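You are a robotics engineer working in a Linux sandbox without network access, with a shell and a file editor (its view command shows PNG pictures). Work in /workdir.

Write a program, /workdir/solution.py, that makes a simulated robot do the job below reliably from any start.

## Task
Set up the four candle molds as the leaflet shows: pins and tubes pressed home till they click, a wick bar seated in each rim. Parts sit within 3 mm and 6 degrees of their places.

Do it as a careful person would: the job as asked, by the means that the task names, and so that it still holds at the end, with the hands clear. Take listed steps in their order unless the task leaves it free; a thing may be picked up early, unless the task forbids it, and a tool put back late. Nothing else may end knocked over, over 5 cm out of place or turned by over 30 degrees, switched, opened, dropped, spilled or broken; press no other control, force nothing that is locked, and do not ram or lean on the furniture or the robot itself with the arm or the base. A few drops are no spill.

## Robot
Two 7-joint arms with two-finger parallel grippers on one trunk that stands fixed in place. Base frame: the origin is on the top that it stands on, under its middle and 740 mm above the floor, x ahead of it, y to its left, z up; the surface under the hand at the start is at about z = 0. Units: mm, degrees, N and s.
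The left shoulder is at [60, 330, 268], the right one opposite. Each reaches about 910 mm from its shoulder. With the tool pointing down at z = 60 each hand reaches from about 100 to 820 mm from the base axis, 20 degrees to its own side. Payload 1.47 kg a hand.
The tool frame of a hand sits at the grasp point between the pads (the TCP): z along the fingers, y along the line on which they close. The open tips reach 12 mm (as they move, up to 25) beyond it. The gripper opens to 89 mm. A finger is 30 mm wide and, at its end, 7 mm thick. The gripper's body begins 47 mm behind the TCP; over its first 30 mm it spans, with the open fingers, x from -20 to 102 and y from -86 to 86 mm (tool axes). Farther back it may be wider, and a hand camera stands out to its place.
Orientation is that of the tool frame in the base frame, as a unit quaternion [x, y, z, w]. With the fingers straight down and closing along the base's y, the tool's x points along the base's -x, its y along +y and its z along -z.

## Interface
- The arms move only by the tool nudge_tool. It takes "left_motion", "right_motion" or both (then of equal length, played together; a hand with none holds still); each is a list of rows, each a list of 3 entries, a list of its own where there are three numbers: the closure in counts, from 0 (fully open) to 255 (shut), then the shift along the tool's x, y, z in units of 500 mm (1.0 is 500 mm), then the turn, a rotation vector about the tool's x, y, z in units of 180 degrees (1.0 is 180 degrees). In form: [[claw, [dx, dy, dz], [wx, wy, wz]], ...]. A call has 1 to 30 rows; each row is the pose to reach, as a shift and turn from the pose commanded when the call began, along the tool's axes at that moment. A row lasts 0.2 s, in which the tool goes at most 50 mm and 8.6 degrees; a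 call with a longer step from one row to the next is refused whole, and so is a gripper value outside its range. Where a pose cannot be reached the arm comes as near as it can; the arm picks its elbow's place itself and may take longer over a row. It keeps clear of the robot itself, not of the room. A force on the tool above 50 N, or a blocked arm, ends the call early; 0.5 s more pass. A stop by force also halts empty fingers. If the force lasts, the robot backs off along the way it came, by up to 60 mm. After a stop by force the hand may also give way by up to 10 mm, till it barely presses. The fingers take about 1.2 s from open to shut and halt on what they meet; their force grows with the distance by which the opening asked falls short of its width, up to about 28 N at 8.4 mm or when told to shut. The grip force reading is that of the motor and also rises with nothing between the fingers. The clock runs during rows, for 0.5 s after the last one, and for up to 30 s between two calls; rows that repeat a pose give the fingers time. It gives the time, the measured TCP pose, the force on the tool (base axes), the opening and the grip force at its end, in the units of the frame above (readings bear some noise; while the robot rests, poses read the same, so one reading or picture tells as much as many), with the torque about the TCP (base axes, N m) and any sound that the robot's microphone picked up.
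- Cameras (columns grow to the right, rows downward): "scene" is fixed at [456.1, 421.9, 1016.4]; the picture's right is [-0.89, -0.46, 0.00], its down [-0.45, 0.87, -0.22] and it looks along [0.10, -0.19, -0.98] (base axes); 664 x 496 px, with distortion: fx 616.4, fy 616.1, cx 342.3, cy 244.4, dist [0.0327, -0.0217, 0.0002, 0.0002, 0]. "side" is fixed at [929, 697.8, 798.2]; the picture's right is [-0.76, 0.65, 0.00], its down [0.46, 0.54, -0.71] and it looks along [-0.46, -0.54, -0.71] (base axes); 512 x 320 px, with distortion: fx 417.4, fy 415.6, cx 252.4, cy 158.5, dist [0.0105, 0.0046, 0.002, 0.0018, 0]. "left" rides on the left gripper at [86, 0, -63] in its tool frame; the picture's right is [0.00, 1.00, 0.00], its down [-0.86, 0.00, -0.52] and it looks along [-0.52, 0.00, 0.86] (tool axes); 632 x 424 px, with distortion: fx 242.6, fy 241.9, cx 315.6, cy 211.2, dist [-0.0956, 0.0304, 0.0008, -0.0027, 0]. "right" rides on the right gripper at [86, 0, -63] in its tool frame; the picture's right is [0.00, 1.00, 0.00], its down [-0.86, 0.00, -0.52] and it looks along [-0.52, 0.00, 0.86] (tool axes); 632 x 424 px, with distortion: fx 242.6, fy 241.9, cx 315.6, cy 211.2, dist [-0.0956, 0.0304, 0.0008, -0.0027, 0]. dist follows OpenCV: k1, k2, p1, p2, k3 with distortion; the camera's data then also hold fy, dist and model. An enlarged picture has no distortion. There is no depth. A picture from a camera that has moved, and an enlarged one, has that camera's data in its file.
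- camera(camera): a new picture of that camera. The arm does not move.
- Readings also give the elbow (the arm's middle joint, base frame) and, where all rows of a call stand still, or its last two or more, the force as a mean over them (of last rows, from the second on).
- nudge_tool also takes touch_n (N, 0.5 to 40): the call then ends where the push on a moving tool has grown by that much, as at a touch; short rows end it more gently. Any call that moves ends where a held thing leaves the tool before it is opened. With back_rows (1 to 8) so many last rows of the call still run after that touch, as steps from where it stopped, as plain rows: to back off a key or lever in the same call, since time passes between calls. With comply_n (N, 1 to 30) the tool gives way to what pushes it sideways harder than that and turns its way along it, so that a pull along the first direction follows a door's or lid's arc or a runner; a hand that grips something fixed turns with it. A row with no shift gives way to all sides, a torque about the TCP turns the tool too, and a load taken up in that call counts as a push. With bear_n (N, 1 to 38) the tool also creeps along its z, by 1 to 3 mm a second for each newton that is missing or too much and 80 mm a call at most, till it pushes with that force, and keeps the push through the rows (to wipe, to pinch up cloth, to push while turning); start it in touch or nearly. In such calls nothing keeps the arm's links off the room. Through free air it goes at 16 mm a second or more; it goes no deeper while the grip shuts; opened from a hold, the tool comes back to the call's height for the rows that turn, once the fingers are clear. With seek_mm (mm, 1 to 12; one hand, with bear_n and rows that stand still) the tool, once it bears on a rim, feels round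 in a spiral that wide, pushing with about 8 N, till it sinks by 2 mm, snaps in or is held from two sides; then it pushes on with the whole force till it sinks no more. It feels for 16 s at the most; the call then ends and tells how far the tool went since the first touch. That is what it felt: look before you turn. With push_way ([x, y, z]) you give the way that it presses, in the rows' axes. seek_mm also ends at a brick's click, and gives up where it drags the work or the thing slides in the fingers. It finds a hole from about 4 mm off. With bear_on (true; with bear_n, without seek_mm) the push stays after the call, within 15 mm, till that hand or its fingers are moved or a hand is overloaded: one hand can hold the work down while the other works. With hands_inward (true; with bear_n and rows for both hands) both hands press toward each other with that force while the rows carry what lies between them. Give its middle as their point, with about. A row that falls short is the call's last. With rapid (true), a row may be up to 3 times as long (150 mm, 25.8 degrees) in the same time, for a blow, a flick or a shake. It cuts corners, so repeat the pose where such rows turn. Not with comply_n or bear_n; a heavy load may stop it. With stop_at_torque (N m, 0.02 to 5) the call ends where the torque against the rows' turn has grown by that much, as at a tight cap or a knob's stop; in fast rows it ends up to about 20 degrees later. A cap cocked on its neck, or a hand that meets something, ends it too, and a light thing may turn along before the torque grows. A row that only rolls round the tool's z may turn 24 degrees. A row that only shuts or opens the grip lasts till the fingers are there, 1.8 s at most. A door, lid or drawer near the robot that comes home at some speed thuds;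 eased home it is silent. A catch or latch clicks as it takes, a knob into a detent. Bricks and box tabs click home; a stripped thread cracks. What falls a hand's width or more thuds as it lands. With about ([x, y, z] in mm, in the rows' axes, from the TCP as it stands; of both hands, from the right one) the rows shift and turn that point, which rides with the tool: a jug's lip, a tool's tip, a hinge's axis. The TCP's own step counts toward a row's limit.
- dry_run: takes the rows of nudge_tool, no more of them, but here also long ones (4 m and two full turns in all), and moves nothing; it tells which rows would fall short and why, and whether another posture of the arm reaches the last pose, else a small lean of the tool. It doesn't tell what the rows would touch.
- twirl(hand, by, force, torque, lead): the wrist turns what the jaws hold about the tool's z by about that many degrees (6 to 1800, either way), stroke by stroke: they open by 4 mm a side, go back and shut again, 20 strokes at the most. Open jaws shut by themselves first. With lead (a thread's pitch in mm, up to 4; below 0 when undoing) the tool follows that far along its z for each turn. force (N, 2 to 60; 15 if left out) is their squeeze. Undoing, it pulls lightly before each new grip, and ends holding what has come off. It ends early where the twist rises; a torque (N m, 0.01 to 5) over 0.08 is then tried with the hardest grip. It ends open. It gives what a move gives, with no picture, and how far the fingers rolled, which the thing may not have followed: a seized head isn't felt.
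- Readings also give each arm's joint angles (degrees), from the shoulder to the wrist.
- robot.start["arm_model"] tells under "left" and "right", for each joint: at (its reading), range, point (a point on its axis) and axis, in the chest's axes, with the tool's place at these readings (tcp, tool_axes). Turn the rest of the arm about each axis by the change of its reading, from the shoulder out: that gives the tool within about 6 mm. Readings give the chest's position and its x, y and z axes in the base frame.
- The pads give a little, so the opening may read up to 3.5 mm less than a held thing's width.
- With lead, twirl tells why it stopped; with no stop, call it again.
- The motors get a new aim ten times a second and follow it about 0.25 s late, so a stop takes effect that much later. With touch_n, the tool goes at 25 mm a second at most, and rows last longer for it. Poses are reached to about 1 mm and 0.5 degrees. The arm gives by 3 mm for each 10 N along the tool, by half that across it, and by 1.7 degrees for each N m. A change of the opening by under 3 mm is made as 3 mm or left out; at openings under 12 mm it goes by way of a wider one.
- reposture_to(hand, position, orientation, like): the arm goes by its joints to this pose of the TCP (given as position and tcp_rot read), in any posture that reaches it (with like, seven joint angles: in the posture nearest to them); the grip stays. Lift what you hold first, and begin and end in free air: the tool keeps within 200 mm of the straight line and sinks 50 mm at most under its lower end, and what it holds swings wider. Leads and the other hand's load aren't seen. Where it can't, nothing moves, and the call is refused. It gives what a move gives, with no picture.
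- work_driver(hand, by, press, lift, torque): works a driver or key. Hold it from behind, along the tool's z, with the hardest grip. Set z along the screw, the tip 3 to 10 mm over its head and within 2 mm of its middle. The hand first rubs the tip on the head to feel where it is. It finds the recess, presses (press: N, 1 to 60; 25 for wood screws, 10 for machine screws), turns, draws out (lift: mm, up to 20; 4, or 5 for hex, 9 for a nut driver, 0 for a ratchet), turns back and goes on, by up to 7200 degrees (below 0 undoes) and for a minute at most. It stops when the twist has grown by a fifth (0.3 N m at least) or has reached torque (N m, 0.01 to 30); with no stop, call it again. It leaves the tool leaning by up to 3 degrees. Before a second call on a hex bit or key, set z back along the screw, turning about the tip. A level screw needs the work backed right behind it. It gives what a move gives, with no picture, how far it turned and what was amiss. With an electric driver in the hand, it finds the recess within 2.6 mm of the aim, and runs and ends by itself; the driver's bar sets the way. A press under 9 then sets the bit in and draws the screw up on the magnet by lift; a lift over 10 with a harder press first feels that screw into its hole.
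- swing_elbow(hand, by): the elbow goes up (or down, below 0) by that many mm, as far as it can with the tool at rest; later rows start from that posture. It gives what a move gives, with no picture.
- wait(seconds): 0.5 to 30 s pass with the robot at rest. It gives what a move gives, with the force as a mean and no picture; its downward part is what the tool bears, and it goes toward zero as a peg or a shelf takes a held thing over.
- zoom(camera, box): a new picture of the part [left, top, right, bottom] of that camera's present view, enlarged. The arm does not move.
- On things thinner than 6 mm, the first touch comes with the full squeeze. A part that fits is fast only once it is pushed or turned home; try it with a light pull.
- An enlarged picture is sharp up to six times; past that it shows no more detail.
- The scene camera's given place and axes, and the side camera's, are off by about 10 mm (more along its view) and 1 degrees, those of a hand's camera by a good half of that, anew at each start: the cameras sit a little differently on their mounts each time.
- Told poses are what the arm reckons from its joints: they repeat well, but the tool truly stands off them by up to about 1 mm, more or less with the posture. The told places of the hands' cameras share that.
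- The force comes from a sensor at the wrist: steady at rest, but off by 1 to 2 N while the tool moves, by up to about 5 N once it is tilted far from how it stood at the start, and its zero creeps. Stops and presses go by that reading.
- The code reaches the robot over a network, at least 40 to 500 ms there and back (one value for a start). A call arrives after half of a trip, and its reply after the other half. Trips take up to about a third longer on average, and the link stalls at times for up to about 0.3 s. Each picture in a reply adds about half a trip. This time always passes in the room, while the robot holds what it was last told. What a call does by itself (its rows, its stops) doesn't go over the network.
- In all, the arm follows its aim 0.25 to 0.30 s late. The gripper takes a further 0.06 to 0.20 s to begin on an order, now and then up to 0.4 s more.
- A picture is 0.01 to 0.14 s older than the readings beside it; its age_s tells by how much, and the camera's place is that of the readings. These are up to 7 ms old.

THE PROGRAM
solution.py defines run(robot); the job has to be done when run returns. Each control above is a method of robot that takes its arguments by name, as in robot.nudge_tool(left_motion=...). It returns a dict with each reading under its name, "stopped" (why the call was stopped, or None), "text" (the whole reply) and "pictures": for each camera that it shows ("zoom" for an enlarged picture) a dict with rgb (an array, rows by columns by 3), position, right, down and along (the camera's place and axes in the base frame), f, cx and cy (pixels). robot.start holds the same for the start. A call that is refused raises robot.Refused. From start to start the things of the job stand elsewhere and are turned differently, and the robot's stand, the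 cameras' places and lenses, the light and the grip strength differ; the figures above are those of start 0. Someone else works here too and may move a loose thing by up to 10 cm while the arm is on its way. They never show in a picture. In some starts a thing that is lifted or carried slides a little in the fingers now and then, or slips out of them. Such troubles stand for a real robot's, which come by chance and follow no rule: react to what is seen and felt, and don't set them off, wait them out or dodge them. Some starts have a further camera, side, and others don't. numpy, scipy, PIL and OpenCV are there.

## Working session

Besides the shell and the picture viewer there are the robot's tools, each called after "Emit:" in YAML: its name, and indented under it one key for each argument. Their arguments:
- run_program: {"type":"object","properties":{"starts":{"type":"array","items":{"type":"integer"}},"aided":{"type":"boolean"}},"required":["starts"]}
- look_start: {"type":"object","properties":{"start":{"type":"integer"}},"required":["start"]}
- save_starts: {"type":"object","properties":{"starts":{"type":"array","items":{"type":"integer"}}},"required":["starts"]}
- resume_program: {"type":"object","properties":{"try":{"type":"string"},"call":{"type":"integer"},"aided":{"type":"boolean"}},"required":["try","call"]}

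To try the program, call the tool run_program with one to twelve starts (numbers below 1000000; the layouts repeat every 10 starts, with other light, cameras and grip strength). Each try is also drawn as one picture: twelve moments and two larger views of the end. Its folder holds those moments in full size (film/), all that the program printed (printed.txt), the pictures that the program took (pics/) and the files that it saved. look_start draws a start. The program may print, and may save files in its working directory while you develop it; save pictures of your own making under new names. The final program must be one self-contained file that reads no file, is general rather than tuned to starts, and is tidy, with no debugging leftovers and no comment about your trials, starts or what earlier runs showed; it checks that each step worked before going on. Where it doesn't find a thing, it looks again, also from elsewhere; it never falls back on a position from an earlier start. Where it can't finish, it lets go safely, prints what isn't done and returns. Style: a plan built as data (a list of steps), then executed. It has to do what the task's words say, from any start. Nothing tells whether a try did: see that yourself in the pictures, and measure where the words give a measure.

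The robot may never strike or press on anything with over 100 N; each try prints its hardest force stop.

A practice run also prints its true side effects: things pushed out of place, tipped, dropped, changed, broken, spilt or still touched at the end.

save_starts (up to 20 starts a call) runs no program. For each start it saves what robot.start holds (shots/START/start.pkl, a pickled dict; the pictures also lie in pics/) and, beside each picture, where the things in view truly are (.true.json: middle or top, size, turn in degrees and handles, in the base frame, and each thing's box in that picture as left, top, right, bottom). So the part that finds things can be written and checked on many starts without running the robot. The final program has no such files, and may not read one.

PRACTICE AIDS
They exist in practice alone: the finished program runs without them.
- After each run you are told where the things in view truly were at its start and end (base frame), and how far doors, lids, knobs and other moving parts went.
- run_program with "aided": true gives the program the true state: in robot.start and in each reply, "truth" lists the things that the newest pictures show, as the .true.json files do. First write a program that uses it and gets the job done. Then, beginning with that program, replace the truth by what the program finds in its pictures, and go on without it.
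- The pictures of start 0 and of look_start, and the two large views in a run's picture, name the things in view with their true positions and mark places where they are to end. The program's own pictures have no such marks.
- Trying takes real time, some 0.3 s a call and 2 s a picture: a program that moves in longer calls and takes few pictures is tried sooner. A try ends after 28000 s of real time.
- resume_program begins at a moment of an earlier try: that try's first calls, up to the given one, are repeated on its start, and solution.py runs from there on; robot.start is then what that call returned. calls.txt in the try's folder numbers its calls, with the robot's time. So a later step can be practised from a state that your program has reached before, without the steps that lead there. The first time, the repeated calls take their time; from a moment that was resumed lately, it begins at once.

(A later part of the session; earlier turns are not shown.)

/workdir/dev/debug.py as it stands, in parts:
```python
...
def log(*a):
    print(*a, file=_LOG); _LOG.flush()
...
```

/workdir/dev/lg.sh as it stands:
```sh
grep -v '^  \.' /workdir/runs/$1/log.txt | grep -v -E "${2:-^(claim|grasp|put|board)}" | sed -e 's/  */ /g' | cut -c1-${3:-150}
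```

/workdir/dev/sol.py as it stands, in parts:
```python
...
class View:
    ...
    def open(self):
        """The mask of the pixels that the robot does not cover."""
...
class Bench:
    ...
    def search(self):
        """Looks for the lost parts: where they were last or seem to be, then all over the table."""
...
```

Emit:
run_program:
  starts: [74,75,77,85]
  aided: true

```text
start 74: the program ran to its end; ended at 1413 s after 957 calls; force stops 0; side effects: none; picture: runs/034_start74/film.png
truly, at the start (base frame, mm): wick bar middle [538.0, -93.0, 12.0], turned 23.0 degrees; wick bar middle [325.0, -112.0, 15.0], turned 60.0 degrees; wick bar middle [578.0, -200.0, 15.0], turned 170.0 degrees; wick bar middle [180.0, -159.0, 15.0], turned -161.0 degrees; wick pin middle [320.0, -224.0, 66.0], turned 135.0 degrees; short mold tube middle [702.0, -414.0, 31.0], turned 50.0 degrees; wick pin middle [292.0, -196.0, 66.0], turned 135.0 degrees; tall mold tube middle [654.0, -306.0, 31.0], turned -158.0 degrees; wick pin middle [264.0, -167.0, 66.0], turned 135.0 degrees; tall mold tube middle [791.0, -337.0, 28.0], turned 144.0 degrees; wick pin middle [236.0, -139.0, 66.0], turned 135.0 degrees; short mold tube middle [727.0, -622.0, 31.0], turned 113.0 degrees; candle mold leaflet middle [294.0, -555.0, 133.0], turned 122.0 degrees; mold rack middle [496.0, -352.0, 22.0], turned 135.0 degrees; work board middle [532.0, -317.0, 17.0], turned 135.0 degrees
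truly, at the end (base frame, mm): wick bar middle [523.0, -380.0, 117.0], turned -45.0 degrees; wick bar middle [468.0, -324.0, 117.0], turned 135.0 degrees; wick bar middle [579.0, -434.0, 87.0], turned 135.0 degrees; wick bar middle [413.0, -270.0, 87.0], turned 135.0 degrees; wick pin middle [579.0, -435.0, 82.0], turned 135.0 degrees; short mold tube middle [579.0, -435.0, 54.0], turned -13.0 degrees; wick pin middle [524.0, -380.0, 82.0], turned 135.0 degrees; tall mold tube middle [524.0, -380.0, 69.0], turned -131.0 degrees; wick pin middle [468.0, -325.0, 82.0], turned 135.0 degrees; tall mold tube middle [468.0, -325.0, 69.0], turned -91.0 degrees; wick pin middle [413.0, -270.0, 82.0], turned -176.0 degrees; short mold tube middle [413.0, -270.0, 54.0], turned -130.0 degrees; candle mold leaflet middle [294.0, -555.0, 133.0], turned 122.0 degrees
All four molds are set up.

start 75: the program ran to its end; ended at 1635 s after 1024 calls; force stops 0; side effects: none; picture: runs/034_start75/film.png
truly, at the start (base frame, mm): wick bar middle [605.0, -55.0, 15.0], turned -80.0 degrees; wick bar middle [283.0, -112.0, 15.0], turned -113.0 degrees; wick bar middle [591.0, -184.0, 15.0], turned 94.0 degrees; wick bar middle [451.0, 98.0, 9.0], turned 120.0 degrees; wick pin middle [427.0, -189.0, 66.0], turned 135.0 degrees; short mold tube middle [857.0, -451.0, 31.0], turned 155.0 degrees; wick pin middle [398.0, -160.0, 66.0], turned 135.0 degrees; tall mold tube middle [736.0, -551.0, 31.0], turned 179.0 degrees; wick pin middle [370.0, -132.0, 66.0], turned 135.0 degrees; tall mold tube middle [733.0, -229.0, 31.0], turned 78.0 degrees; wick pin middle [342.0, -104.0, 66.0], turned 135.0 degrees; short mold tube middle [915.0, -365.0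, 31.0], turned -169.0 degrees; candle mold leaflet middle [377.0, -446.0, 133.0], turned 132.0 degrees; mold rack middle [602.0, -317.0, 22.0], turned 135.0 degrees; work board middle [638.0, -282.0, 17.0], turned 135.0 degrees
truly, at the end (base frame, mm): wick bar middle [628.0, -346.0, 117.0], turned -45.0 degrees; wick bar middle [570.0, -292.0, 117.0], turned -45.0 degrees; wick bar middle [684.0, -399.0, 87.0], turned 135.0 degrees; wick bar middle [515.0, -239.0, 87.0], turned 135.0 degrees; wick pin middle [684.0, -400.0, 82.0], turned 137.0 degrees; short mold tube middle [684.0, -400.0, 54.0], turned -19.0 degrees; wick pin middle [628.0, -346.0, 82.0], turned 137.0 degrees; tall mold tube middle [628.0, -346.0, 69.0], turned 0.0 degrees; wick pin middle [571.0, -293.0, 82.0], turned 138.0 degrees; tall mold tube middle [571.0, -293.0, 69.0], turned -120.0 degrees; wick pin middle [514.0, -239.0, 82.0], turned 137.0 degrees; short mold tube middle [514.0, -239.0, 54.0], turned -146.0 degrees; candle mold leaflet middle [377.0, -446.0, 133.0], turned 132.0 degrees
All four molds are set up.

start 77: the program ran to its end; ended at 1411 s after 843 calls; force stops 0; side effects: none; picture: runs/034_start77/film.png
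truly, at the start (base frame, mm): wick bar middle [418.0, -26.0, 15.0], turned -65.0 degrees; wick bar middle [423.0, -110.0, 15.0], turned -110.0 degrees; wick bar middle [346.0, -197.0, 15.0], turned 177.0 degrees; wick bar middle [639.0, -56.0, 12.0], turned 83.0 degrees; wick pin middle [391.0, -153.0, 66.0], turned 135.0 degrees; short mold tube middle [930.0, -372.0, 31.0], turned -38.0 degrees; wick pin middle [363.0, -125.0, 66.0], turned 135.0 degrees; tall mold tube middle [761.0, -575.0, 31.0], turned 112.0 degrees; wick pin middle [335.0, -97.0, 66.0], turned 135.0 degrees; tall mold tube middle [648.0, -232.0, 31.0], turned 13.0 degrees; wick pin middle [306.0, -68.0, 66.0], turned 135.0 degrees; short mold tube middle [836.0, -451.0, 31.0], turned -158.0 degrees; candle mold leaflet middle [455.0, -492.0, 133.0], turned 133.0 degrees; mold rack middle [567.0, -282.0, 22.0], turned 135.0 degrees; work board middle [602.0, -246.0, 17.0], turned 135.0 degrees
truly, at the end (base frame, mm): wick bar middle [483.0, -199.0, 87.0], turned -45.0 degrees; wick bar middle [594.0, -309.0, 117.0], turned -45.0 degrees; wick bar middle [539.0, -254.0, 117.0], turned 135.0 degrees; wick bar middle [651.0, -365.0, 87.0], turned 135.0 degrees; wick pin middle [650.0, -365.0, 82.0], turned 135.0 degrees; short mold tube middle [650.0, -365.0, 54.0], turned -93.0 degrees; wick pin middle [595.0, -310.0, 82.0], turned 135.0 degrees; tall mold tube middle [595.0, -310.0, 69.0], turned 0.0 degrees; wick pin middle [539.0, -255.0, 82.0], turned 135.0 degrees; tall mold tube middle [539.0, -255.0, 69.0], turned 20.0 degrees; wick pin middle [484.0, -200.0, 82.0], turned 135.0 degrees; short mold tube middle [484.0, -200.0, 54.0], turned -110.0 degrees; candle mold leaflet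 middle [455.0, -492.0, 133.0], turned 133.0 degrees
All four molds are set up.

start 85: the program ran to its end; ended at 1200 s after 763 calls; force stops 0; side effects: none; picture: runs/034_start85/film.png
truly, at the start (base frame, mm): wick bar middle [605.0, -55.0, 15.0], turned -80.0 degrees; wick bar middle [283.0, -112.0, 15.0], turned -113.0 degrees; wick bar middle [591.0, -184.0, 15.0], turned 94.0 degrees; wick bar middle [451.0, 98.0, 9.0], turned 120.0 degrees; wick pin middle [427.0, -189.0, 66.0], turned 135.0 degrees; short mold tube middle [857.0, -451.0, 31.0], turned 155.0 degrees; wick pin middle [398.0, -160.0, 66.0], turned 135.0 degrees; tall mold tube middle [736.0, -551.0, 31.0], turned 179.0 degrees; wick pin middle [370.0, -132.0, 66.0], turned 135.0 degrees; tall mold tube middle [733.0, -229.0, 31.0], turned 78.0 degrees; wick pin middle [342.0, -104.0, 66.0], turned 135.0 degrees; short mold tube middle [915.0, -365.0, 31.0], turned -169.0 degrees; candle mold leaflet middle [377.0, -446.0, 133.0], turned 132.0 degrees; mold rack middle [602.0, -317.0, 22.0], turned 135.0 degrees; work board middle [638.0, -282.0, 17.0], turned 135.0 degrees
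truly, at the end (base frame, mm): wick bar middle [630.0, -344.0, 117.0], turned -45.0 degrees; wick bar middle [574.0, -289.0, 117.0], turned -45.0 degrees; wick bar middle [684.0, -399.0, 87.0], turned 135.0 degrees; wick bar middle [519.0, -234.0, 87.0], turned 135.0 degrees; wick pin middle [685.0, -400.0, 82.0], turned 136.0 degrees; short mold tube middle [685.0, -400.0, 54.0], turned -93.0 degrees; wick pin middle [630.0, -345.0, 82.0], turned 136.0 degrees; tall mold tube middle [630.0, -345.0, 69.0], turned -17.0 degrees; wick pin middle [575.0, -289.0, 82.0], turned 135.0 degrees; tall mold tube middle [575.0, -289.0, 69.0], turned -14.0 degrees; wick pin middle [520.0, -234.0, 82.0], turned 135.0 degrees; short mold tube middle [520.0, -234.0, 54.0], turned -154.0 degrees; candle mold leaflet middle [377.0, -446.0, 133.0], turned 132.0 degrees
All four molds are set up.
```

```bash
cd /workdir; for s in 74 75 77 85; do echo == $s; grep -E "SETBACK|leant|tight|REFUSED|^real|thud" runs/034_start$s/log.txt | cut -c1-200; done; sh dev/lg.sh 034_start75 | grep -n -E "FILLED|mold|STEP" | cut -c1-130 | head -70
```

```text
== 74
!!! SETBACK the wick pin does not stand in its place
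!!! SETBACK the wick pin is not where it was
!!! SETBACK the wick pin does not go into its place
real 1678 cpu 83 calls 957 shots 98
== 75
!!! SETBACK the part slipped out of the fingers
!!! SETBACK the part slipped out of the fingers
385 reposture_to REFUSED it found no way there; nothing moved [ 44.5  44.4 -16.8  86.3  65.7  15.9 -66.9]
  . 390 repos r  [654.6, -215.7, 107.1] F [0.0, -0.2, 0.2] w 41.1 dq 3 [ 40  62 -31  56 -12  90 -59] heard: thud
!!! SETBACK the part slipped out of the fingers
!!! SETBACK the part slipped out of the fingers
real 1909 cpu 145 calls 1024 shots 113
== 77
!!! SETBACK the wick pin does not go into its place
real 1624 cpu 81 calls 843 shots 85
== 85
tight 3
real 1411 cpu 96 calls 763 shots 85
1:=== STEP survey [] 0 call 0
2:=== STEP search [] 0 call 55
3:=== STEP clear [] 0 call 55
15:=== STEP fill ['wick pin', (3, 2, 1, 0)] 0 call 103
20:mold [-0.6 0.7 0. ] 0.64
23:FILLED wick pin [ 684.9 -400.5 81.3] y130.1 t0.0 T[707.0, -422.0, 104.0] y135.0 t1
24:=== STEP fill ['wick pin', (3, 2, 1, 0)] 0 call 127
29:mold [-0.8 0.8 0.1] 0.67
32:FILLED wick pin [ 629.7 -345. 81.3] y130.1 t0.0 T[652.0, -366.0, 103.0] y135.0 t0
33:=== STEP fill ['wick pin', (3, 2, 1, 0)] 0 call 150
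38:mold [-0.3 1.1 0. ] 0.66
41:FILLED wick pin [ 575.2 -289.4 81.3] y130.1 t0.0 T[598.0, -313.0, 103.0] y135.0 t0
42:=== STEP fill ['wick pin', (3, 2, 1, 0)] 0 call 172
47:mold [-0.6 1.4 0. ] 0.62
50:FILLED wick pin [ 519.9 -233.9 81.3] y130.1 t0.0 T[542.0, -255.0, 104.0] y135.0 t0
51:=== STEP fill ['tall tube', (1, 2)] 0 call 194
58:=== STEP fill ['tall tube', (1, 2)] 1 call 228
65:mold [-0.2 0.5 0. ] 0.89
69:mold [-0. 0.4 0. ] 0.89
85:=== STEP fill ['tall tube', (1, 2)] 2 call 340
94:=== STEP fill ['tall tube', (1, 2)] 3 call 391
105:mold [-4.1 -3.1 -0. ] 0.88
109:mold [-2.4 -2. 0. ] 0.88
125:mold [-3.8 -2.9 0. ] 0.79
131:FILLED tall tube [ 571.7 -293.4 68.8] y130.1 t0.0 T[577.0, -298.0, 206.0] y-120.0 t0
132:=== STEP fill ['tall tube', (1, 2)] 0 call 558
140:mold [-1.9 -1. 0. ] 0.77
145:FILLED tall tube [ 628.6 -346.9 68.8] y130.1 t0.0 T[571.0, -293.0, 69.0] y-120.0 t0
146:=== STEP fill ['short tube', (0, 3)] 0 call 621
155:mold [-5.7 -4.6 0. ] 0.77
159:mold [-1.4 0.4 0. ] 0.75
175:mold [-5.8 -5. -0. ] 0.87
179:mold [-0.6 -0.6 0. ] 0.89
186:FILLED short tube [ 684.9 -401.8 53.8] y130.1 t0.0 T[685.0, -390.0, 192.0] y-20.0 t2
187:=== STEP fill ['short tube', (0, 3)] 0 call 808
196:mold [-5.7 -4.7 -0. ] 0.86
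203:FILLED short tube [ 514.8 -239.9 53.8] y130.1 t0.0 T[522.0, -227.0, 191.0] y-145.0 t0
204:=== STEP fill ['wick bar', (3, 2, 1, 0)] 0 call 875
208:mold [-0.9 -0.2 0. ] 0.61
211:FILLED wick bar [ 684.6 -401.4 86.8] y134.8 t0.0 T[684.0, -399.0, 87.0] y135.0 t0
212:=== STEP fill ['wick bar', (3, 2, 1, 0)] 0 call 901
216:mold [-2.4 -1.6 0.2] 0.72
219:FILLED wick bar [ 628.1 -347.5 116.8] y134.8 t0.0 T[628.0, -346.0, 117.0] y-45.0 t0
220:=== STEP fill ['wick bar', (3, 2, 1, 0)] 0 call 927
224:mold [-4.3 -3.1 0.1] 0.66
227:FILLED wick bar [ 571.2 -293.6 116.8] y134.8 t0.0 T[570.0, -292.0, 117.0] y-45.0 t0
228:=== STEP fill ['wick bar', (3, 2, 1, 0)] 0 call 955
232:=== STEP fill ['wick bar', (3, 2, 1, 0)] 1 call 966
236:mold [-5.8 -4.7 0. ] 0.59
241:FILLED wick bar [ 514.7 -239.9 86.8] y-45.2 t0.0 T[515.0, -239.0, 87.0] y135.0 t0
242:=== STEP review [] 0 call 1010
```

```bash
cd /workdir; grep -n -B42 -A3 "does not stand in its place" runs/034_start74/log.txt | sed -e 's/  */ /g' | cut -c1-170; echo ......; sh dev/lg.sh 034_start74 '^(board)' 170 | sed -n '/does not stand/,/FILLED/p' | head -70
```

```text
157- . 121 repos r [236.8, -138.7, 170.0] F [-0.6, -0.3, -0.4] w 20.0 dq 1 [ 39 -40 8 160 6 60 -108]
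158- . 122 nudge r [237.1, -138.7, 170.0] F [-0.7, -0.3, -0.2] w 23.9
159- . 124 zoom {'camera': 'right', 'box': [215, 138, 408, 267]} shot 16
160-locate wick pin [ 236.4 -138.6 65.4] y63.5 t1.1 T[236.0, -139.0, 66.0] y135.0 t1 0.84 moved [-0.1 0.3 -0.1]
161-grasp wick pin [ 236.4 -138.6 65.4] y63.5 t1.1 T[236.0, -139.0, 66.0] y135.0 t1 cost 0.0 tilt 1 open 24 (2.5, 6) True [ 38. -39. 10. 160. 7. 60. -108.]
162- . 125 nudge r [237.3, -137.9, 170.0] F [-0.5, -0.2, -0.4] w 23.9
163- . 126 nudge r 4 [236.9, -138.1, 122.4] F [-0.6, -0.4, -0.1] w 23.9
164- . 127 nudge r 3 [236.2, -137.3, 115.4] F [-0.7, -0.2, -0.1] w 23.9
165- . 128 nudge r [236.3, -137.6, 115.3] F [-1.2, -1.1, 0.1] w 4.1
166- . 129 nudge r [236.7, -137.4, 170.4] F [-0.7, -0.3, -0.2] w 4.1
167-fill wick pin 0 [ 17. -17. -7. 145. -3. 52. -138.]
168- . 130 repos r [414.9, -270.5, 167.3] F [-0.3, -0.3, -0.5] w 4.1 dq 1 [ 17 -17 -7 145 -3 52 -138]
169- . 131 nudge r [442.9, -284.9, 161.4] F [1.5, -2.2, 11.8] w 4.1
170- . 132 nudge r [442.2, -285.5, 158.2] F [3.0, -3.2, 17.5] w 4.1
171- . 134 zoom {'camera': 'right', 'box': [198, 96, 420, 244]} shot 17
172-tip merit 0.9
173-tip 5.4 0.5
174-mold [-0.2 1.4 0. ] 0.6
175- . 135 nudge r [411.3, -267.6, 151.7] F [-1.4, -0.2, 16.7] w 3.6
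176- . 136 nudge r [413.6, -268.9, 148.8] F [-1.9, 0.1, 17.6] w 3.6
177- . 137 nudge r [412.9, -268.5, 148.2] F [-1.7, -0.3, 17.9] w 3.6
178- . 138 nudge r [413.4, -269.5, 148.2] F [-1.6, -0.5, 16.8] w 3.6
179- . 139 nudge r [413.4, -269.5, 148.2] F [-1.5, -0.4, 16.9] w 3.6
180- . 140 nudge r 6 [413.4, -268.1, 121.5] F [-3.1, -1.2, 21.8] w 3.6
181-lowered 0 0 -9.9 above floor inf torque [-0.13, 0.05, -0.02]
182- . 141 nudge r 18 [413.1, -267.9, 105.5] F [-4.3, -1.8, 22.7] w 3.6
183-gripped press 0 [ -0.3 1. -25.9 -0.5 -0.1 -0.5]
184- . 142 nudge r [409.4, -270.1, 141.4] F [-0.6, -0.3, -0.4] w 3.6
185- . 143 nudge r [413.6, -269.1, 153.1] F [-0.7, -0.3, -0.3] w 3.6
186- . 144 nudge r [412.7, -269.0, 149.0] F [-0.5, -0.2, -0.4] w 3.6
187- . 145 nudge r [413.8, -267.9, 148.0] F [-0.8, -0.2, -0.1] w 3.6
188- . 146 nudge r [413.0, -269.5, 148.2] F [-0.7, 0.0, -0.3] w 3.6
189- . 147 nudge r [413.6, -269.6, 148.9] F [-0.5, -0.1, -0.3] w 3.6
190- . 148 nudge r 6 [412.9, -268.4, 119.0] F [-0.6, 0.0, -0.1] w 3.6
191-lowered 0 0 -12.4 above floor inf torque [0.01, -0.1, 0.0]
192- . 149 nudge r [412.9, -268.4, 119.0] F [-0.7, -0.1, 0.2] w 20.0
193- . 150 nudge r [413.2, -268.2, 173.5] F [-0.7, -0.2, -0.1] w 20.0
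194- . 151 nudge r [413.2, -268.3, 173.4] F [-0.6, -0.2, 0.0] w 0.0
195- . 152 nudge r [413.5, -268.2, 170.9] F [-0.5, -0.2, 0.2] w 0.0
196- . 153 nudge r [414.1, -269.6, 169.8] F [-0.4, -0.2, 0.0] w 0.0
197- . 154 nudge r [414.3, -268.7, 170.9] F [-0.6, -0.2, 0.0] w 0.0
198- . 155 nudge r 3 [413.5, -268.3, 160.0] F [-0.4, -0.2, 0.0] w 0.0
199:!!! SETBACK the wick pin does not stand in its place
200-=== STEP fill ['wick pin', (3, 2, 1, 0)] 1 call 155
201- . 156 nudge r [413.7, -268.4, 179.9] F [-0.6, 0.0, 0.0] w 0.0
202- . 157 repos r [406.4, -256.9, 180.2] F [-0.4, 0.0, -0.1] w 0.0 dq 0 [ 18 -19 -3 144 -6 55 -97]
......
!!! SETBACK the wick pin does not stand in its place
=== STEP fill ['wick pin', (3, 2, 1, 0)] 1 call 155
recheck wick bar [ 579.8 -198.5 12.9] y-9.8 t10.8 T[578.0, -199.0, 15.0] y170.0 t0 0.74 [ 0.6 0.4 -0.2]
recheck wick bar [ 324.2 -111.9 14.4] y58.6 t7.3 T[325.0, -112.0, 15.0] y60.0 t0 0.85 [-0.8 1.6 0.2]
claim wick pin [ 329.3 -213.2 37.3] y-46.9 t75.3 T[395.0, -259.0, 83.0] y150.0 t22 0.49
grasp wick pin [ 329.3 -213.2 37.3] y-46.9 t75.3 T[395.0, -259.0, 83.0] y150.0 t22 cost -0.2 tilt 15 open 18 (2.5, 6) True [ 10. 4. 23. 134. 156. -42. -82.]
!!! SETBACK the wick pin is not where it was
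=== STEP fill ['wick pin', (3, 2, 1, 0)] 2 call 181
recheck wick bar [ 325. -112.8 15.3] y60.3 t2.7 T[325.0, -112.0, 15.0] y60.0 t0 0.86 [-0. 0.6 1.2]
recheck wick bar [ 180. -158.5 14.2] y21.3 t7.0 T[180.0, -159.0, 15.0] y-161.0 t0 0.78 [-1.5 0.3 -0.9]
claim wick pin [ 418. -266.7 82.2] y50.4 t4.8 T[418.0, -266.0, 83.0] y168.0 t6 0.66
grasp wick pin [ 418. -266.7 82.2] y50.4 t4.8 T[418.0, -266.0, 83.0] y168.0 t6 cost 0.0 tilt 5 open 24 (2.5, 6) True [ -4. -15. 16. 138. 1. 60. 40.]
locate wick pin [ 418.4 -268.3 82.2] y43.7 t5.7 T[418.0, -266.0, 83.0] y168.0 t6 0.86 moved [ 0.4 -1.6 -0.1]
grasp wick pin [ 418.4 -268.3 82.2] y43.7 t5.7 T[418.0, -266.0, 83.0] y168.0 t6 cost 0.0 tilt 6 open 24 (2.5, 6) True [ -5. -14. 16. 137. 1. 61. 40.]
fill wick pin 0 [ -5. -17. 14. 145. 5. 52. 35.]
tip merit 0.97
tip -19.6 -0.0
tip merit 0.89
tip 5.0 1.1
mold [ 0.2 -0.6 -0. ] 0.78
lowered 0 0 10.8 above floor inf torque [0.03, -0.06, 0.0]
lowered 1 0 10.6 above floor inf torque [-0.01, -0.04, -0.01]
lowered -1 0 10.7 above floor inf torque [0.0, -0.03, -0.01]
lowered 0 1 10.7 above floor inf torque [0.03, -0.02, -0.01]
lowered 0 -1 10.6 above floor inf torque [0.04, -0.04, 0.0]
lowered 2 0 10.7 above floor inf torque [0.02, -0.03, 0.0]
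lowered -2 0 10.5 above floor inf torque [0.0, -0.02, -0.01]
lowered 1 1 10.8 above floor inf torque [0.02, -0.04, -0.01]
lowered -1 1 10.9 above floor inf torque [-0.01, -0.04, -0.01]
lowered 1 -1 10.6 above floor inf torque [-0.03, -0.01, -0.01]
lowered -1 -1 10.7 above floor inf torque [-0.02, -0.03, -0.01]
!!! SETBACK the wick pin does not go into its place
=== STEP fill ['wick pin', (3, 2, 1, 0)] 3 call 275
fill wick pin 0 [ -5. -22. 17. 150. 2. 45. 40.]
tip merit 1.0
tip 5.3 -0.6
mold [ 0.1 -1.1 0. ] 0.76
lowered 0 0 0.2 above floor inf torque [0.0, 0.0, -0.01]
gripped press 1 [ 0.6 0.8 -1.2 -0.3 -0.1 0.1]
FILLED wick pin [ 414.3 -271.3 81.5] y97.8 t0.0 T[392.0, -256.0, 105.0] y173.0 t4
```

```bash
cd /workdir; sh dev/lg.sh 034_start77 '^(board)' 170 | grep -B22 -A22 "does not go into"
```

```text
=== STEP search [] 0 call 55
=== STEP clear [] 0 call 55
cornered []
=== STEP fill ['wick pin', (3, 2, 1, 0)] 0 call 55
grasp wick pin [ 391.2 -152.5 65.4] y29.2 t0.9 T[391.0, -153.0, 66.0] y135.0 t1 cost 0.0 tilt 1 open 24 (2.5, 6) True [ 20. -13. 8. 140. 2. 53. -109.]
locate wick pin [ 391.2 -152.3 65.3] y43.4 t1.3 T[391.0, -153.0, 66.0] y135.0 t1 0.89 moved [ 0. 0.2 -0. ]
grasp wick pin [ 391.2 -152.3 65.3] y43.4 t1.3 T[391.0, -153.0, 66.0] y135.0 t1 cost 0.0 tilt 1 open 24 (2.5, 6) True [ 15. -13. 13. 140. 3. 54. -109.]
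fill wick pin 3 [ -4. 26. 1. 92. -0. 62. -138.]
tip merit 1.0
tip -5.6 0.7
mold [-0.4 0.2 0. ] 0.57
lowered 0 0 11.6 above floor inf torque [-0.07, 0.02, 0.01]
lowered 1 0 11.4 above floor inf torque [-0.04, 0.0, 0.01]
lowered -1 0 11.3 above floor inf torque [-0.01, -0.08, 0.01]
lowered 0 1 11.2 above floor inf torque [-0.01, 0.01, 0.01]
lowered 0 -1 11.2 above floor inf torque [-0.04, -0.03, 0.01]
lowered 2 0 11.5 above floor inf torque [0.01, -0.08, 0.01]
lowered -2 0 10.9 above floor inf torque [0.03, -0.01, 0.01]
lowered 1 1 10.9 above floor inf torque [-0.04, 0.01, 0.01]
lowered -1 1 10.9 above floor inf torque [-0.05, -0.02, 0.01]
lowered 1 -1 10.8 above floor inf torque [-0.02, 0.0, 0.02]
lowered -1 -1 10.5 above floor inf torque [0.04, -0.01, 0.01]
!!! SETBACK the wick pin does not go into its place
=== STEP fill ['wick pin', (3, 2, 1, 0)] 1 call 129
fill wick pin 3 [ -9. 28. 6. 89. -1. 66. -138.]
tip merit 0.99
tip 11.8 -1.2
tip merit 1.0
tip 0.1 0.9
mold [-0.3 0.3 0. ] 0.57
lowered 0 0 0.6 above floor inf torque [0.07, 0.02, 0.02]
gripped press 1 [-0.1 0.6 -0.7 -0.2 -0.1 -0.1]
FILLED wick pin [ 649.7 -363.6 81.5] y122.9 t0.0 T[672.0, -386.0, 105.0] y135.0 t2
=== STEP fill ['wick pin', (3, 2, 1, 0)] 0 call 146
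grasp wick pin [ 362.5 -124.5 65.5] y11.7 t0.9 T[363.0, -125.0, 66.0] y135.0 t1 cost 0.0 tilt 1 open 24 (2.5, 6) True [ 14. -16. 19. 142. 7. 54. -106.]
locate wick pin [ 362.9 -124.1 65.4] y30.6 t1.3 T[363.0, -125.0, 66.0] y135.0 t1 0.85 moved [ 0.4 0.4 -0. ]
grasp wick pin [ 362.9 -124.1 65.4] y30.6 t1.3 T[363.0, -125.0, 66.0] y135.0 t1 cost 0.0 tilt 1 open 24 (2.5, 6) True [ 11. -16. 23. 142. 7. 54. -107.]
fill wick pin 2 [ 1. 16. 2. 107. -0. 57. -132.]
tip merit 1.0
tip -2.6 0.4
mold [-0.4 -0.6 0. ] 0.56
lowered 0 0 1.4 above floor inf torque [0.02, -0.03, 0.02]
gripped press 1 [ 0.7 -0.4 -1.2 0.1 -0.2 0. ]
FILLED wick pin [ 594.4 -309.3 81.5] y122.9 t0.0 T[616.0, -332.0, 104.0] y135.0 t1
=== STEP fill ['wick pin', (3, 2, 1, 0)] 0 call 169
```

```bash
cd /workdir; sed -n '/^def tip_slip/,/^class Patch/p' dev/src/25_finding.py; cat dev/t9.py; grep -n -E "zoom|tip |lowered 0 0" runs/034_start77/log.txt | head -12 | cut -c1-120;  grep -n -E "zoom|tip |lowered 0 0" runs/034_start74/log.txt | sed -n '12,50p' | cut -c1-120
```

```text
def tip_slip(view, pin):
    """How far a held pin's tip lies off its expected place, along the tool's x and y: where its dark stripe ends."""
    axes, along = view.tool[:3, :3], np.arange(-15.5, 16)
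    line = place(pin, np.outer(along - PIN.length / 2 - 2.5, (0, 0, 1)))
    slips = np.array(list(itertools.product(np.arange(-26, 14, 0.25), np.arange(-6, 6, 0.25))))
    middle, left, right = (np.log(25 + view.sample(view.rgb[..., 2], view.project(
        ((slips + (0, aside)) @ axes[:, :2].T)[:, None] + line))) for aside in (0, 3, -3))
    merit = np.clip((np.minimum(left, right) - middle) / 0.25, 0, 1) @ np.sign(along) / 16
    log('tip merit', merit.max().round(2))
    if merit.max() < 0.4:
        raise Setback("the tip of the pin is not in sight")
    return slips[merit > merit.max() - 0.08].mean(0)


def peaks(image, size, least, count):
    """The flat indices of the highest local maxima."""
    found = np.flatnonzero((image == ndimage.maximum_filter(image, size)) & (image > least))
    return found[np.argsort(-image.ravel()[found])][:count]


class Patch:
from tv import *
# usage: t9.py cols width run:shot ...
C={}; ims=[]
for a in sys.argv[3:]:
    r,ids=a.split(':'); C.setdefault(r,None); C[r]=C[r] or shots(r)
    ims+=[C[r][int(i)]['picture']['rgb'] for i in ids.split(',')]
sheet(ims,int(sys.argv[1]),int(sys.argv[2]))
68:  . 60 zoom {'camera': 'right', 'box': [220, 146, 422, 281]} shot 10
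80:  . 70 zoom {'camera': 'right', 'box': [214, 116, 424, 256]} shot 11
81:tip merit 1.0
82:tip -5.6 0.7
87:lowered 0 0 11.6 above floor inf torque [-0.07, 0.02, 0.01]
160:  . 134 zoom {'camera': 'right', 'box': [220, 125, 424, 262]} shot 12
161:tip merit 0.99
162:tip 11.8 -1.2
164:  . 137 zoom {'camera': 'right', 'box': [213, 106, 428, 249]} shot 13
165:tip merit 1.0
166:tip 0.1 0.9
174:lowered 0 0 0.6 above floor inf torque [0.07, 0.02, 0.02]
140:  . 112 zoom {'camera': 'right', 'box': [209, 108, 413, 244]} shot 15
141:tip merit 0.99
142:tip -0.1 0.5
149:lowered 0 0 1.1 above floor inf torque [0.03, -0.09, -0.01]
159:  . 124 zoom {'camera': 'right', 'box': [215, 138, 408, 267]} shot 16
171:  . 134 zoom {'camera': 'right', 'box': [198, 96, 420, 244]} shot 17
172:tip merit 0.9
173:tip 5.4 0.5
181:lowered 0 0 -9.9 above floor inf torque [-0.13, 0.05, -0.02]
191:lowered 0 0 -12.4 above floor inf torque [0.01, -0.1, 0.0]
227:  . 181 zoom {'camera': 'right', 'box': [194, 193, 429, 349]} shot 20
249:  . 200 zoom {'camera': 'right', 'box': [207, 137, 400, 267]} shot 23
260:  . 209 zoom {'camera': 'right', 'box': [205, 101, 419, 244]} shot 24
261:tip merit 0.97
262:tip -19.6 -0.0
264:  . 212 zoom {'camera': 'right', 'box': [214, 133, 409, 264]} shot 25
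265:tip merit 0.89
266:tip 5.0 1.1
274:lowered 0 0 10.8 above floor inf torque [0.03, -0.06, 0.0]
348:  . 280 zoom {'camera': 'right', 'box': [213, 125, 413, 259]} shot 26
349:tip merit 1.0
350:tip 5.3 -0.6
358:lowered 0 0 0.2 above floor inf torque [0.0, 0.0, -0.01]
370:  . 295 zoom {'camera': 'right', 'box': [153, 192, 468, 403]} shot 27
382:  . 305 zoom {'camera': 'right', 'box': [96, 142, 516, 424]} shot 28
390:  . 312 zoom {'camera': 'right', 'box': [131, 60, 486, 298]} shot 29
395:  . 316 zoom {'camera': 'right', 'box': [182, 110, 439, 281]} shot 30
401:  . 321 zoom {'camera': 'right', 'box': [185, 113, 430, 278]} shot 31
413:  . 331 zoom {'camera': 'right', 'box': [138, 102, 479, 330]} shot 32
425:lowered 0 0 0.9 above floor 0.1 torque [-0.01, 0.0, -0.01]
430:  . 345 zoom {'camera': 'right', 'box': [140, 101, 480, 329]} shot 33
442:lowered 0 0 2.2 above floor 1.4 torque [0.01, 0.02, -0.01]
474:  . 378 zoom {'camera': 'right', 'box': [158, 168, 464, 373]} shot 34
486:  . 388 zoom {'camera': 'right', 'box': [99, 143, 517, 424]} shot 35
494:  . 395 zoom {'camera': 'right', 'box': [123, 35, 498, 285]} shot 36
500:  . 400 zoom {'camera': 'right', 'box': [196, 120, 425, 273]} shot 37
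507:  . 406 zoom {'camera': 'right', 'box': [185, 114, 431, 278]} shot 38
519:  . 416 zoom {'camera': 'right', 'box': [138, 101, 478, 329]} shot 39
531:lowered 0 0 1.4 above floor 0.0 torque [0.03, 0.04, 0.0]
```

```bash
cd /workdir/dev; python3 t9.py 3 520 034_start77:11,12,13 034_start74:17,25,26; sed -n 72,100p ../runs/034_start77/log.txt | sed -e 's/  */ /g' | cut -c1-120
```

```text
 . 62 nudge r 4 [392.0, -151.8, 122.2] F [-0.4, -0.1, -0.4] w 23.9
 . 63 nudge r 3 [392.3, -151.7, 114.7] F [-0.3, 0.2, -0.3] w 23.9
 . 64 nudge r [392.3, -151.7, 114.7] F [-0.4, -0.1, -0.2] w 3.7
 . 65 nudge r [391.8, -151.7, 170.2] F [-0.3, -0.1, -0.7] w 3.7
fill wick pin 3 [ -4. 26. 1. 92. -0. 62. -138.]
 . 66 repos r [536.9, -220.7, 185.2] F [-0.3, -0.1, -0.3] w 3.7 dq 4 [ 8 7 5 116 1 58 -123]
 . 67 repos r [649.6, -364.5, 167.1] F [-0.2, -0.1, -0.5] w 3.7 dq 1 [ -4 26 1 92 0 62 -138]
 . 68 nudge r [672.6, -384.9, 152.2] F [-0.4, -0.3, -0.5] w 3.7
 . 70 zoom {'camera': 'right', 'box': [214, 116, 424, 256]} shot 11
tip merit 1.0
tip -5.6 0.7
mold [-0.4 0.2 0. ] 0.57
 . 71 nudge r [648.7, -364.0, 152.9] F [-0.1, 0.0, -0.5] w 3.7
 . 72 nudge r [649.3, -364.3, 147.8] F [-0.4, 0.1, -0.3] w 3.7
 . 73 nudge r 6 [649.6, -363.7, 142.5] F [0.2, -0.3, -0.1] w 3.7 stopped in row 7 (right hand): the force on the tool ch
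lowered 0 0 11.6 above floor inf torque [-0.07, 0.02, 0.01]
 . 74 nudge r [649.7, -363.6, 147.4] F [-0.1, -0.3, -0.6] w 3.7
 . 75 nudge r [646.9, -362.6, 148.3] F [-0.2, 0.0, -0.5] w 3.7
 . 76 nudge r [647.3, -361.8, 147.8] F [-0.4, 0.1, -0.8] w 3.7
 . 77 nudge r [647.3, -361.9, 147.7] F [0.0, -0.2, -0.5] w 3.7
 . 78 nudge r 6 [647.7, -362.3, 142.3] F [-0.3, -0.3, 0.1] w 3.7 stopped in row 7 (right hand): the force on the tool ch
lowered 1 0 11.4 above floor inf torque [-0.04, 0.0, 0.01]
 . 79 nudge r [647.2, -361.7, 147.7] F [-0.3, -0.1, -0.2] w 3.7
 . 80 nudge r [652.2, -366.5, 148.0] F [-0.3, 0.0, -0.3] w 3.7
 . 81 nudge r [651.3, -366.4, 147.9] F [-0.1, -0.1, -0.5] w 3.7
 . 82 nudge r [651.3, -366.5, 147.8] F [-0.3, -0.3, -0.4] w 3.7
 . 83 nudge r 6 [651.8, -366.7, 142.2] F [0.1, -0.3, 0.3] w 3.7 stopped in row 7 (right hand): the force on the tool cha
lowered -1 0 11.3 above floor inf torque [-0.01, -0.08, 0.01]
 . 84 nudge r [651.0, -366.6, 147.4] F [0.2, -0.3, -0.6] w 3.7
```

View /workdir/dev/a.png

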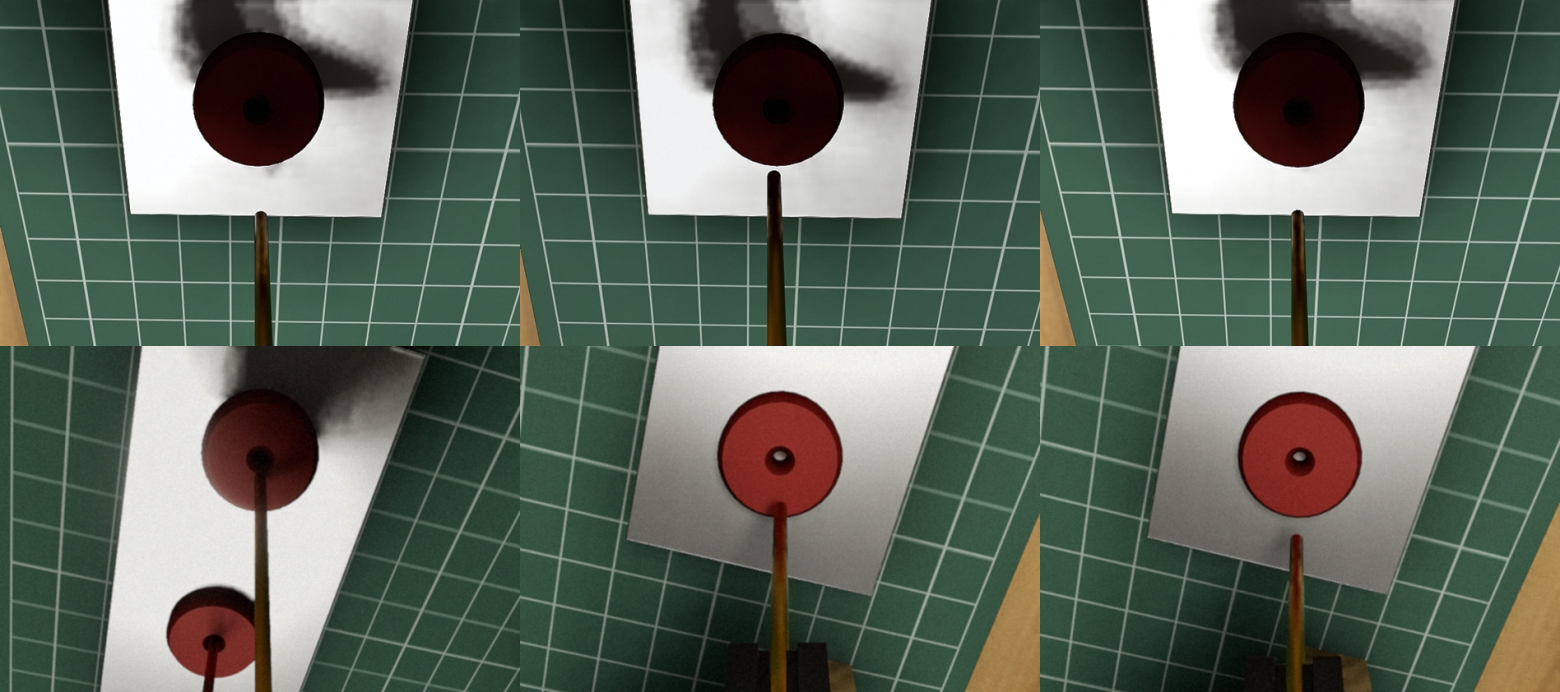

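```bash
cd /workdir; cat > dev/t43.py <<'E'
import glob,re,collections
C=collections.Counter()
for f in sorted(glob.glob('/workdir/runs/0[23][0-9]_*/log.txt')):
    run=f.split('/')[3]
    if run<'029' or run[:3] in('030','032','033'): continue
    cur=None; out=[]
    for l in open(f):
        if l.startswith('fill '): cur=dict(k=l.split()[1]+l.split()[2],tips=[],low=[],shots=[]); out.append(cur)
        elif cur is None: continue
        elif l.startswith('tip ') and 'merit' not in l: cur['tips'].append(tuple(map(float,l.split()[1:3]))); cur['shots'].append(shot)
        elif l.startswith('lowered'): cur['low'].append(float(l.split()[3]))
        elif l.startswith(('FILLED','!!!','grasp')): cur['end']=l[:14]; cur=None
        m=re.search(r'shot (\d+)',l)
        if m: shot=int(m[1])
    for c in out:
        C[c['k'],len(c['low']),c.get('end','')[:3]]+=1
        if c['k']=='wickpin' and (len(c['low'])!=1 or abs(c['tips'][0][0])>3): print(run,c['shots'],c['tips'],c['low'][:4],len(c['low']),c.get('end'))
for k in sorted(C): print(k,C[k])
E
python3 dev/t43.py; cat dev/tv.py
```

```text
029_start53 [11, 12, 13] [(-14.1, 0.8), (12.6, 0.2), (13.2, 1.0)] [2.8] 1 FILLED wick pi
031_start55 [29] [(-3.0, 0.0)] [12.0, 11.8, 1.1] 3 FILLED wick pi
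031_start61 [11] [(-4.0, 0.9)] [1.0] 1 FILLED wick pi
031_start65 [23] [(-4.3, 0.4)] [11.6, 11.7, 0.9] 3 FILLED wick pi
034_start74 [17] [(5.4, 0.5)] [-9.9, -12.4] 2 !!! SETBACK th
034_start74 [24, 25] [(-19.6, -0.0), (5.0, 1.1)] [10.8, 10.6, 10.7, 10.7] 11 !!! SETBACK th
034_start74 [26] [(5.3, -0.6)] [0.2] 1 FILLED wick pi
034_start77 [11] [(-5.6, 0.7)] [11.6, 11.4, 11.3, 11.2] 11 !!! SETBACK th
034_start77 [12, 13] [(11.8, -1.2), (0.1, 0.9)] [0.6] 1 FILLED wick pi
('shorttube', 0, '!!!') 2
('shorttube', 1, '') 30
('shorttube', 1, 'FIL') 39
('shorttube', 1, 'gra') 26
('shorttube', 2, '') 1
('shorttube', 2, 'FIL') 2
('talltube', 0, '!!!') 1
('talltube', 1, '') 21
('talltube', 1, 'FIL') 44
('talltube', 1, 'gra') 20
('wickbar', 0, '!!!') 1
('wickbar', 1, 'FIL') 58
('wickbar', 3, 'FIL') 21
('wickbar', 7, 'FIL') 1
('wickpin', 1, 'FIL') 86
('wickpin', 2, '!!!') 1
('wickpin', 3, 'FIL') 2
('wickpin', 11, '!!!') 2
import sys,pickle,json,time; sys.path.insert(0,'/workdir/dev')
from sol import *
from PIL import Image
np.set_printoptions(precision=1,suppress=True,linewidth=170)
def draw(view,items,k=1,crop=None):
    im=cv2.resize(view.rgb,None,fx=k,fy=k,interpolation=cv2.INTER_CUBIC).clip(0,255).astype('u1')
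    for shape,pose,*col in items:
        o=Outline(shape,pose,view,())
        for p in view.project(place(pose,o.points)): cv2.circle(im,tuple(((p+.5)*k*8-4).astype(int).tolist()),8,col[0] if col else (255,0,255),-1,cv2.LINE_AA,3)
    return im
def sheet(ims,cols,w,out='/workdir/dev/a.png'):
    ims=[cv2.resize(i,(w,round(i.shape[0]*w/i.shape[1])),interpolation=cv2.INTER_AREA) for i in ims]; h=max(i.shape[0] for i in ims)
    o=np.zeros((h*((len(ims)+cols-1)//cols),w*cols,3),'u1')
    for n,i in enumerate(ims): o[h*(n//cols):h*(n//cols)+i.shape[0],w*(n%cols):w*(n%cols+1)]=i
    Image.fromarray(o).save(out)
def truthof(i):
    import geo; return geo.load(i%10)
def start_views(s):
    V=[]
    blk={}
    for h in ('left','right'):
        a=Arm(h); b,r=a.balls(np.array(s[h+'_joint angles']),hand_balls(89)[FINGER_BALLS:]); blk[h]=[box(c,[1.7*k]*3) for c,k in zip(b,r)]
    for c,p in s['pictures'].items():
        B=[x for h in blk if h!=c for x in blk[h]]
        if c in blk: B+=[x.at(frame(s[c+'_position'],Rotation.from_quat(s[c+'_tcp_rot']).as_matrix())) for x in hand_solids(89)]+blk[c][:12]
        V.append(View(p,blockers=B))
    return V
def shots(run):
    S=pickle.load(open(f'/workdir/runs/{run}/shots.pkl','rb'))
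    for s in S: s['picture']['rgb']=cv2.imdecode(s['picture']['rgb'],1)
    return S
def view_of(s,fix=None):
    v=View(s['picture'],s['fix'] if fix is None else fix); h=s['camera']; v.tool=frame(s['state'][h+'_position'],Rotation.from_quat(s['state'][h+'_tcp_rot']).as_matrix()); v.told=v.tool@s['mount']
    v.blockers=[x.at(v.tool) for x in hand_solids(s['opening'])]
    return v
import re
def layout_of(run):
    l=[x for x in open(f'/workdir/runs/{run}/log.txt') if x.startswith('board')][0]
    return [Thing(s,shift(*map(float,m[0].split()))@turn('z',float(m[1]))) for s,m in zip((BOARD,RACK,LEAFLET),re.findall(r'(?:board|rack|leaflet) \[([^\]]*)\] y(\S+)',l))]
```

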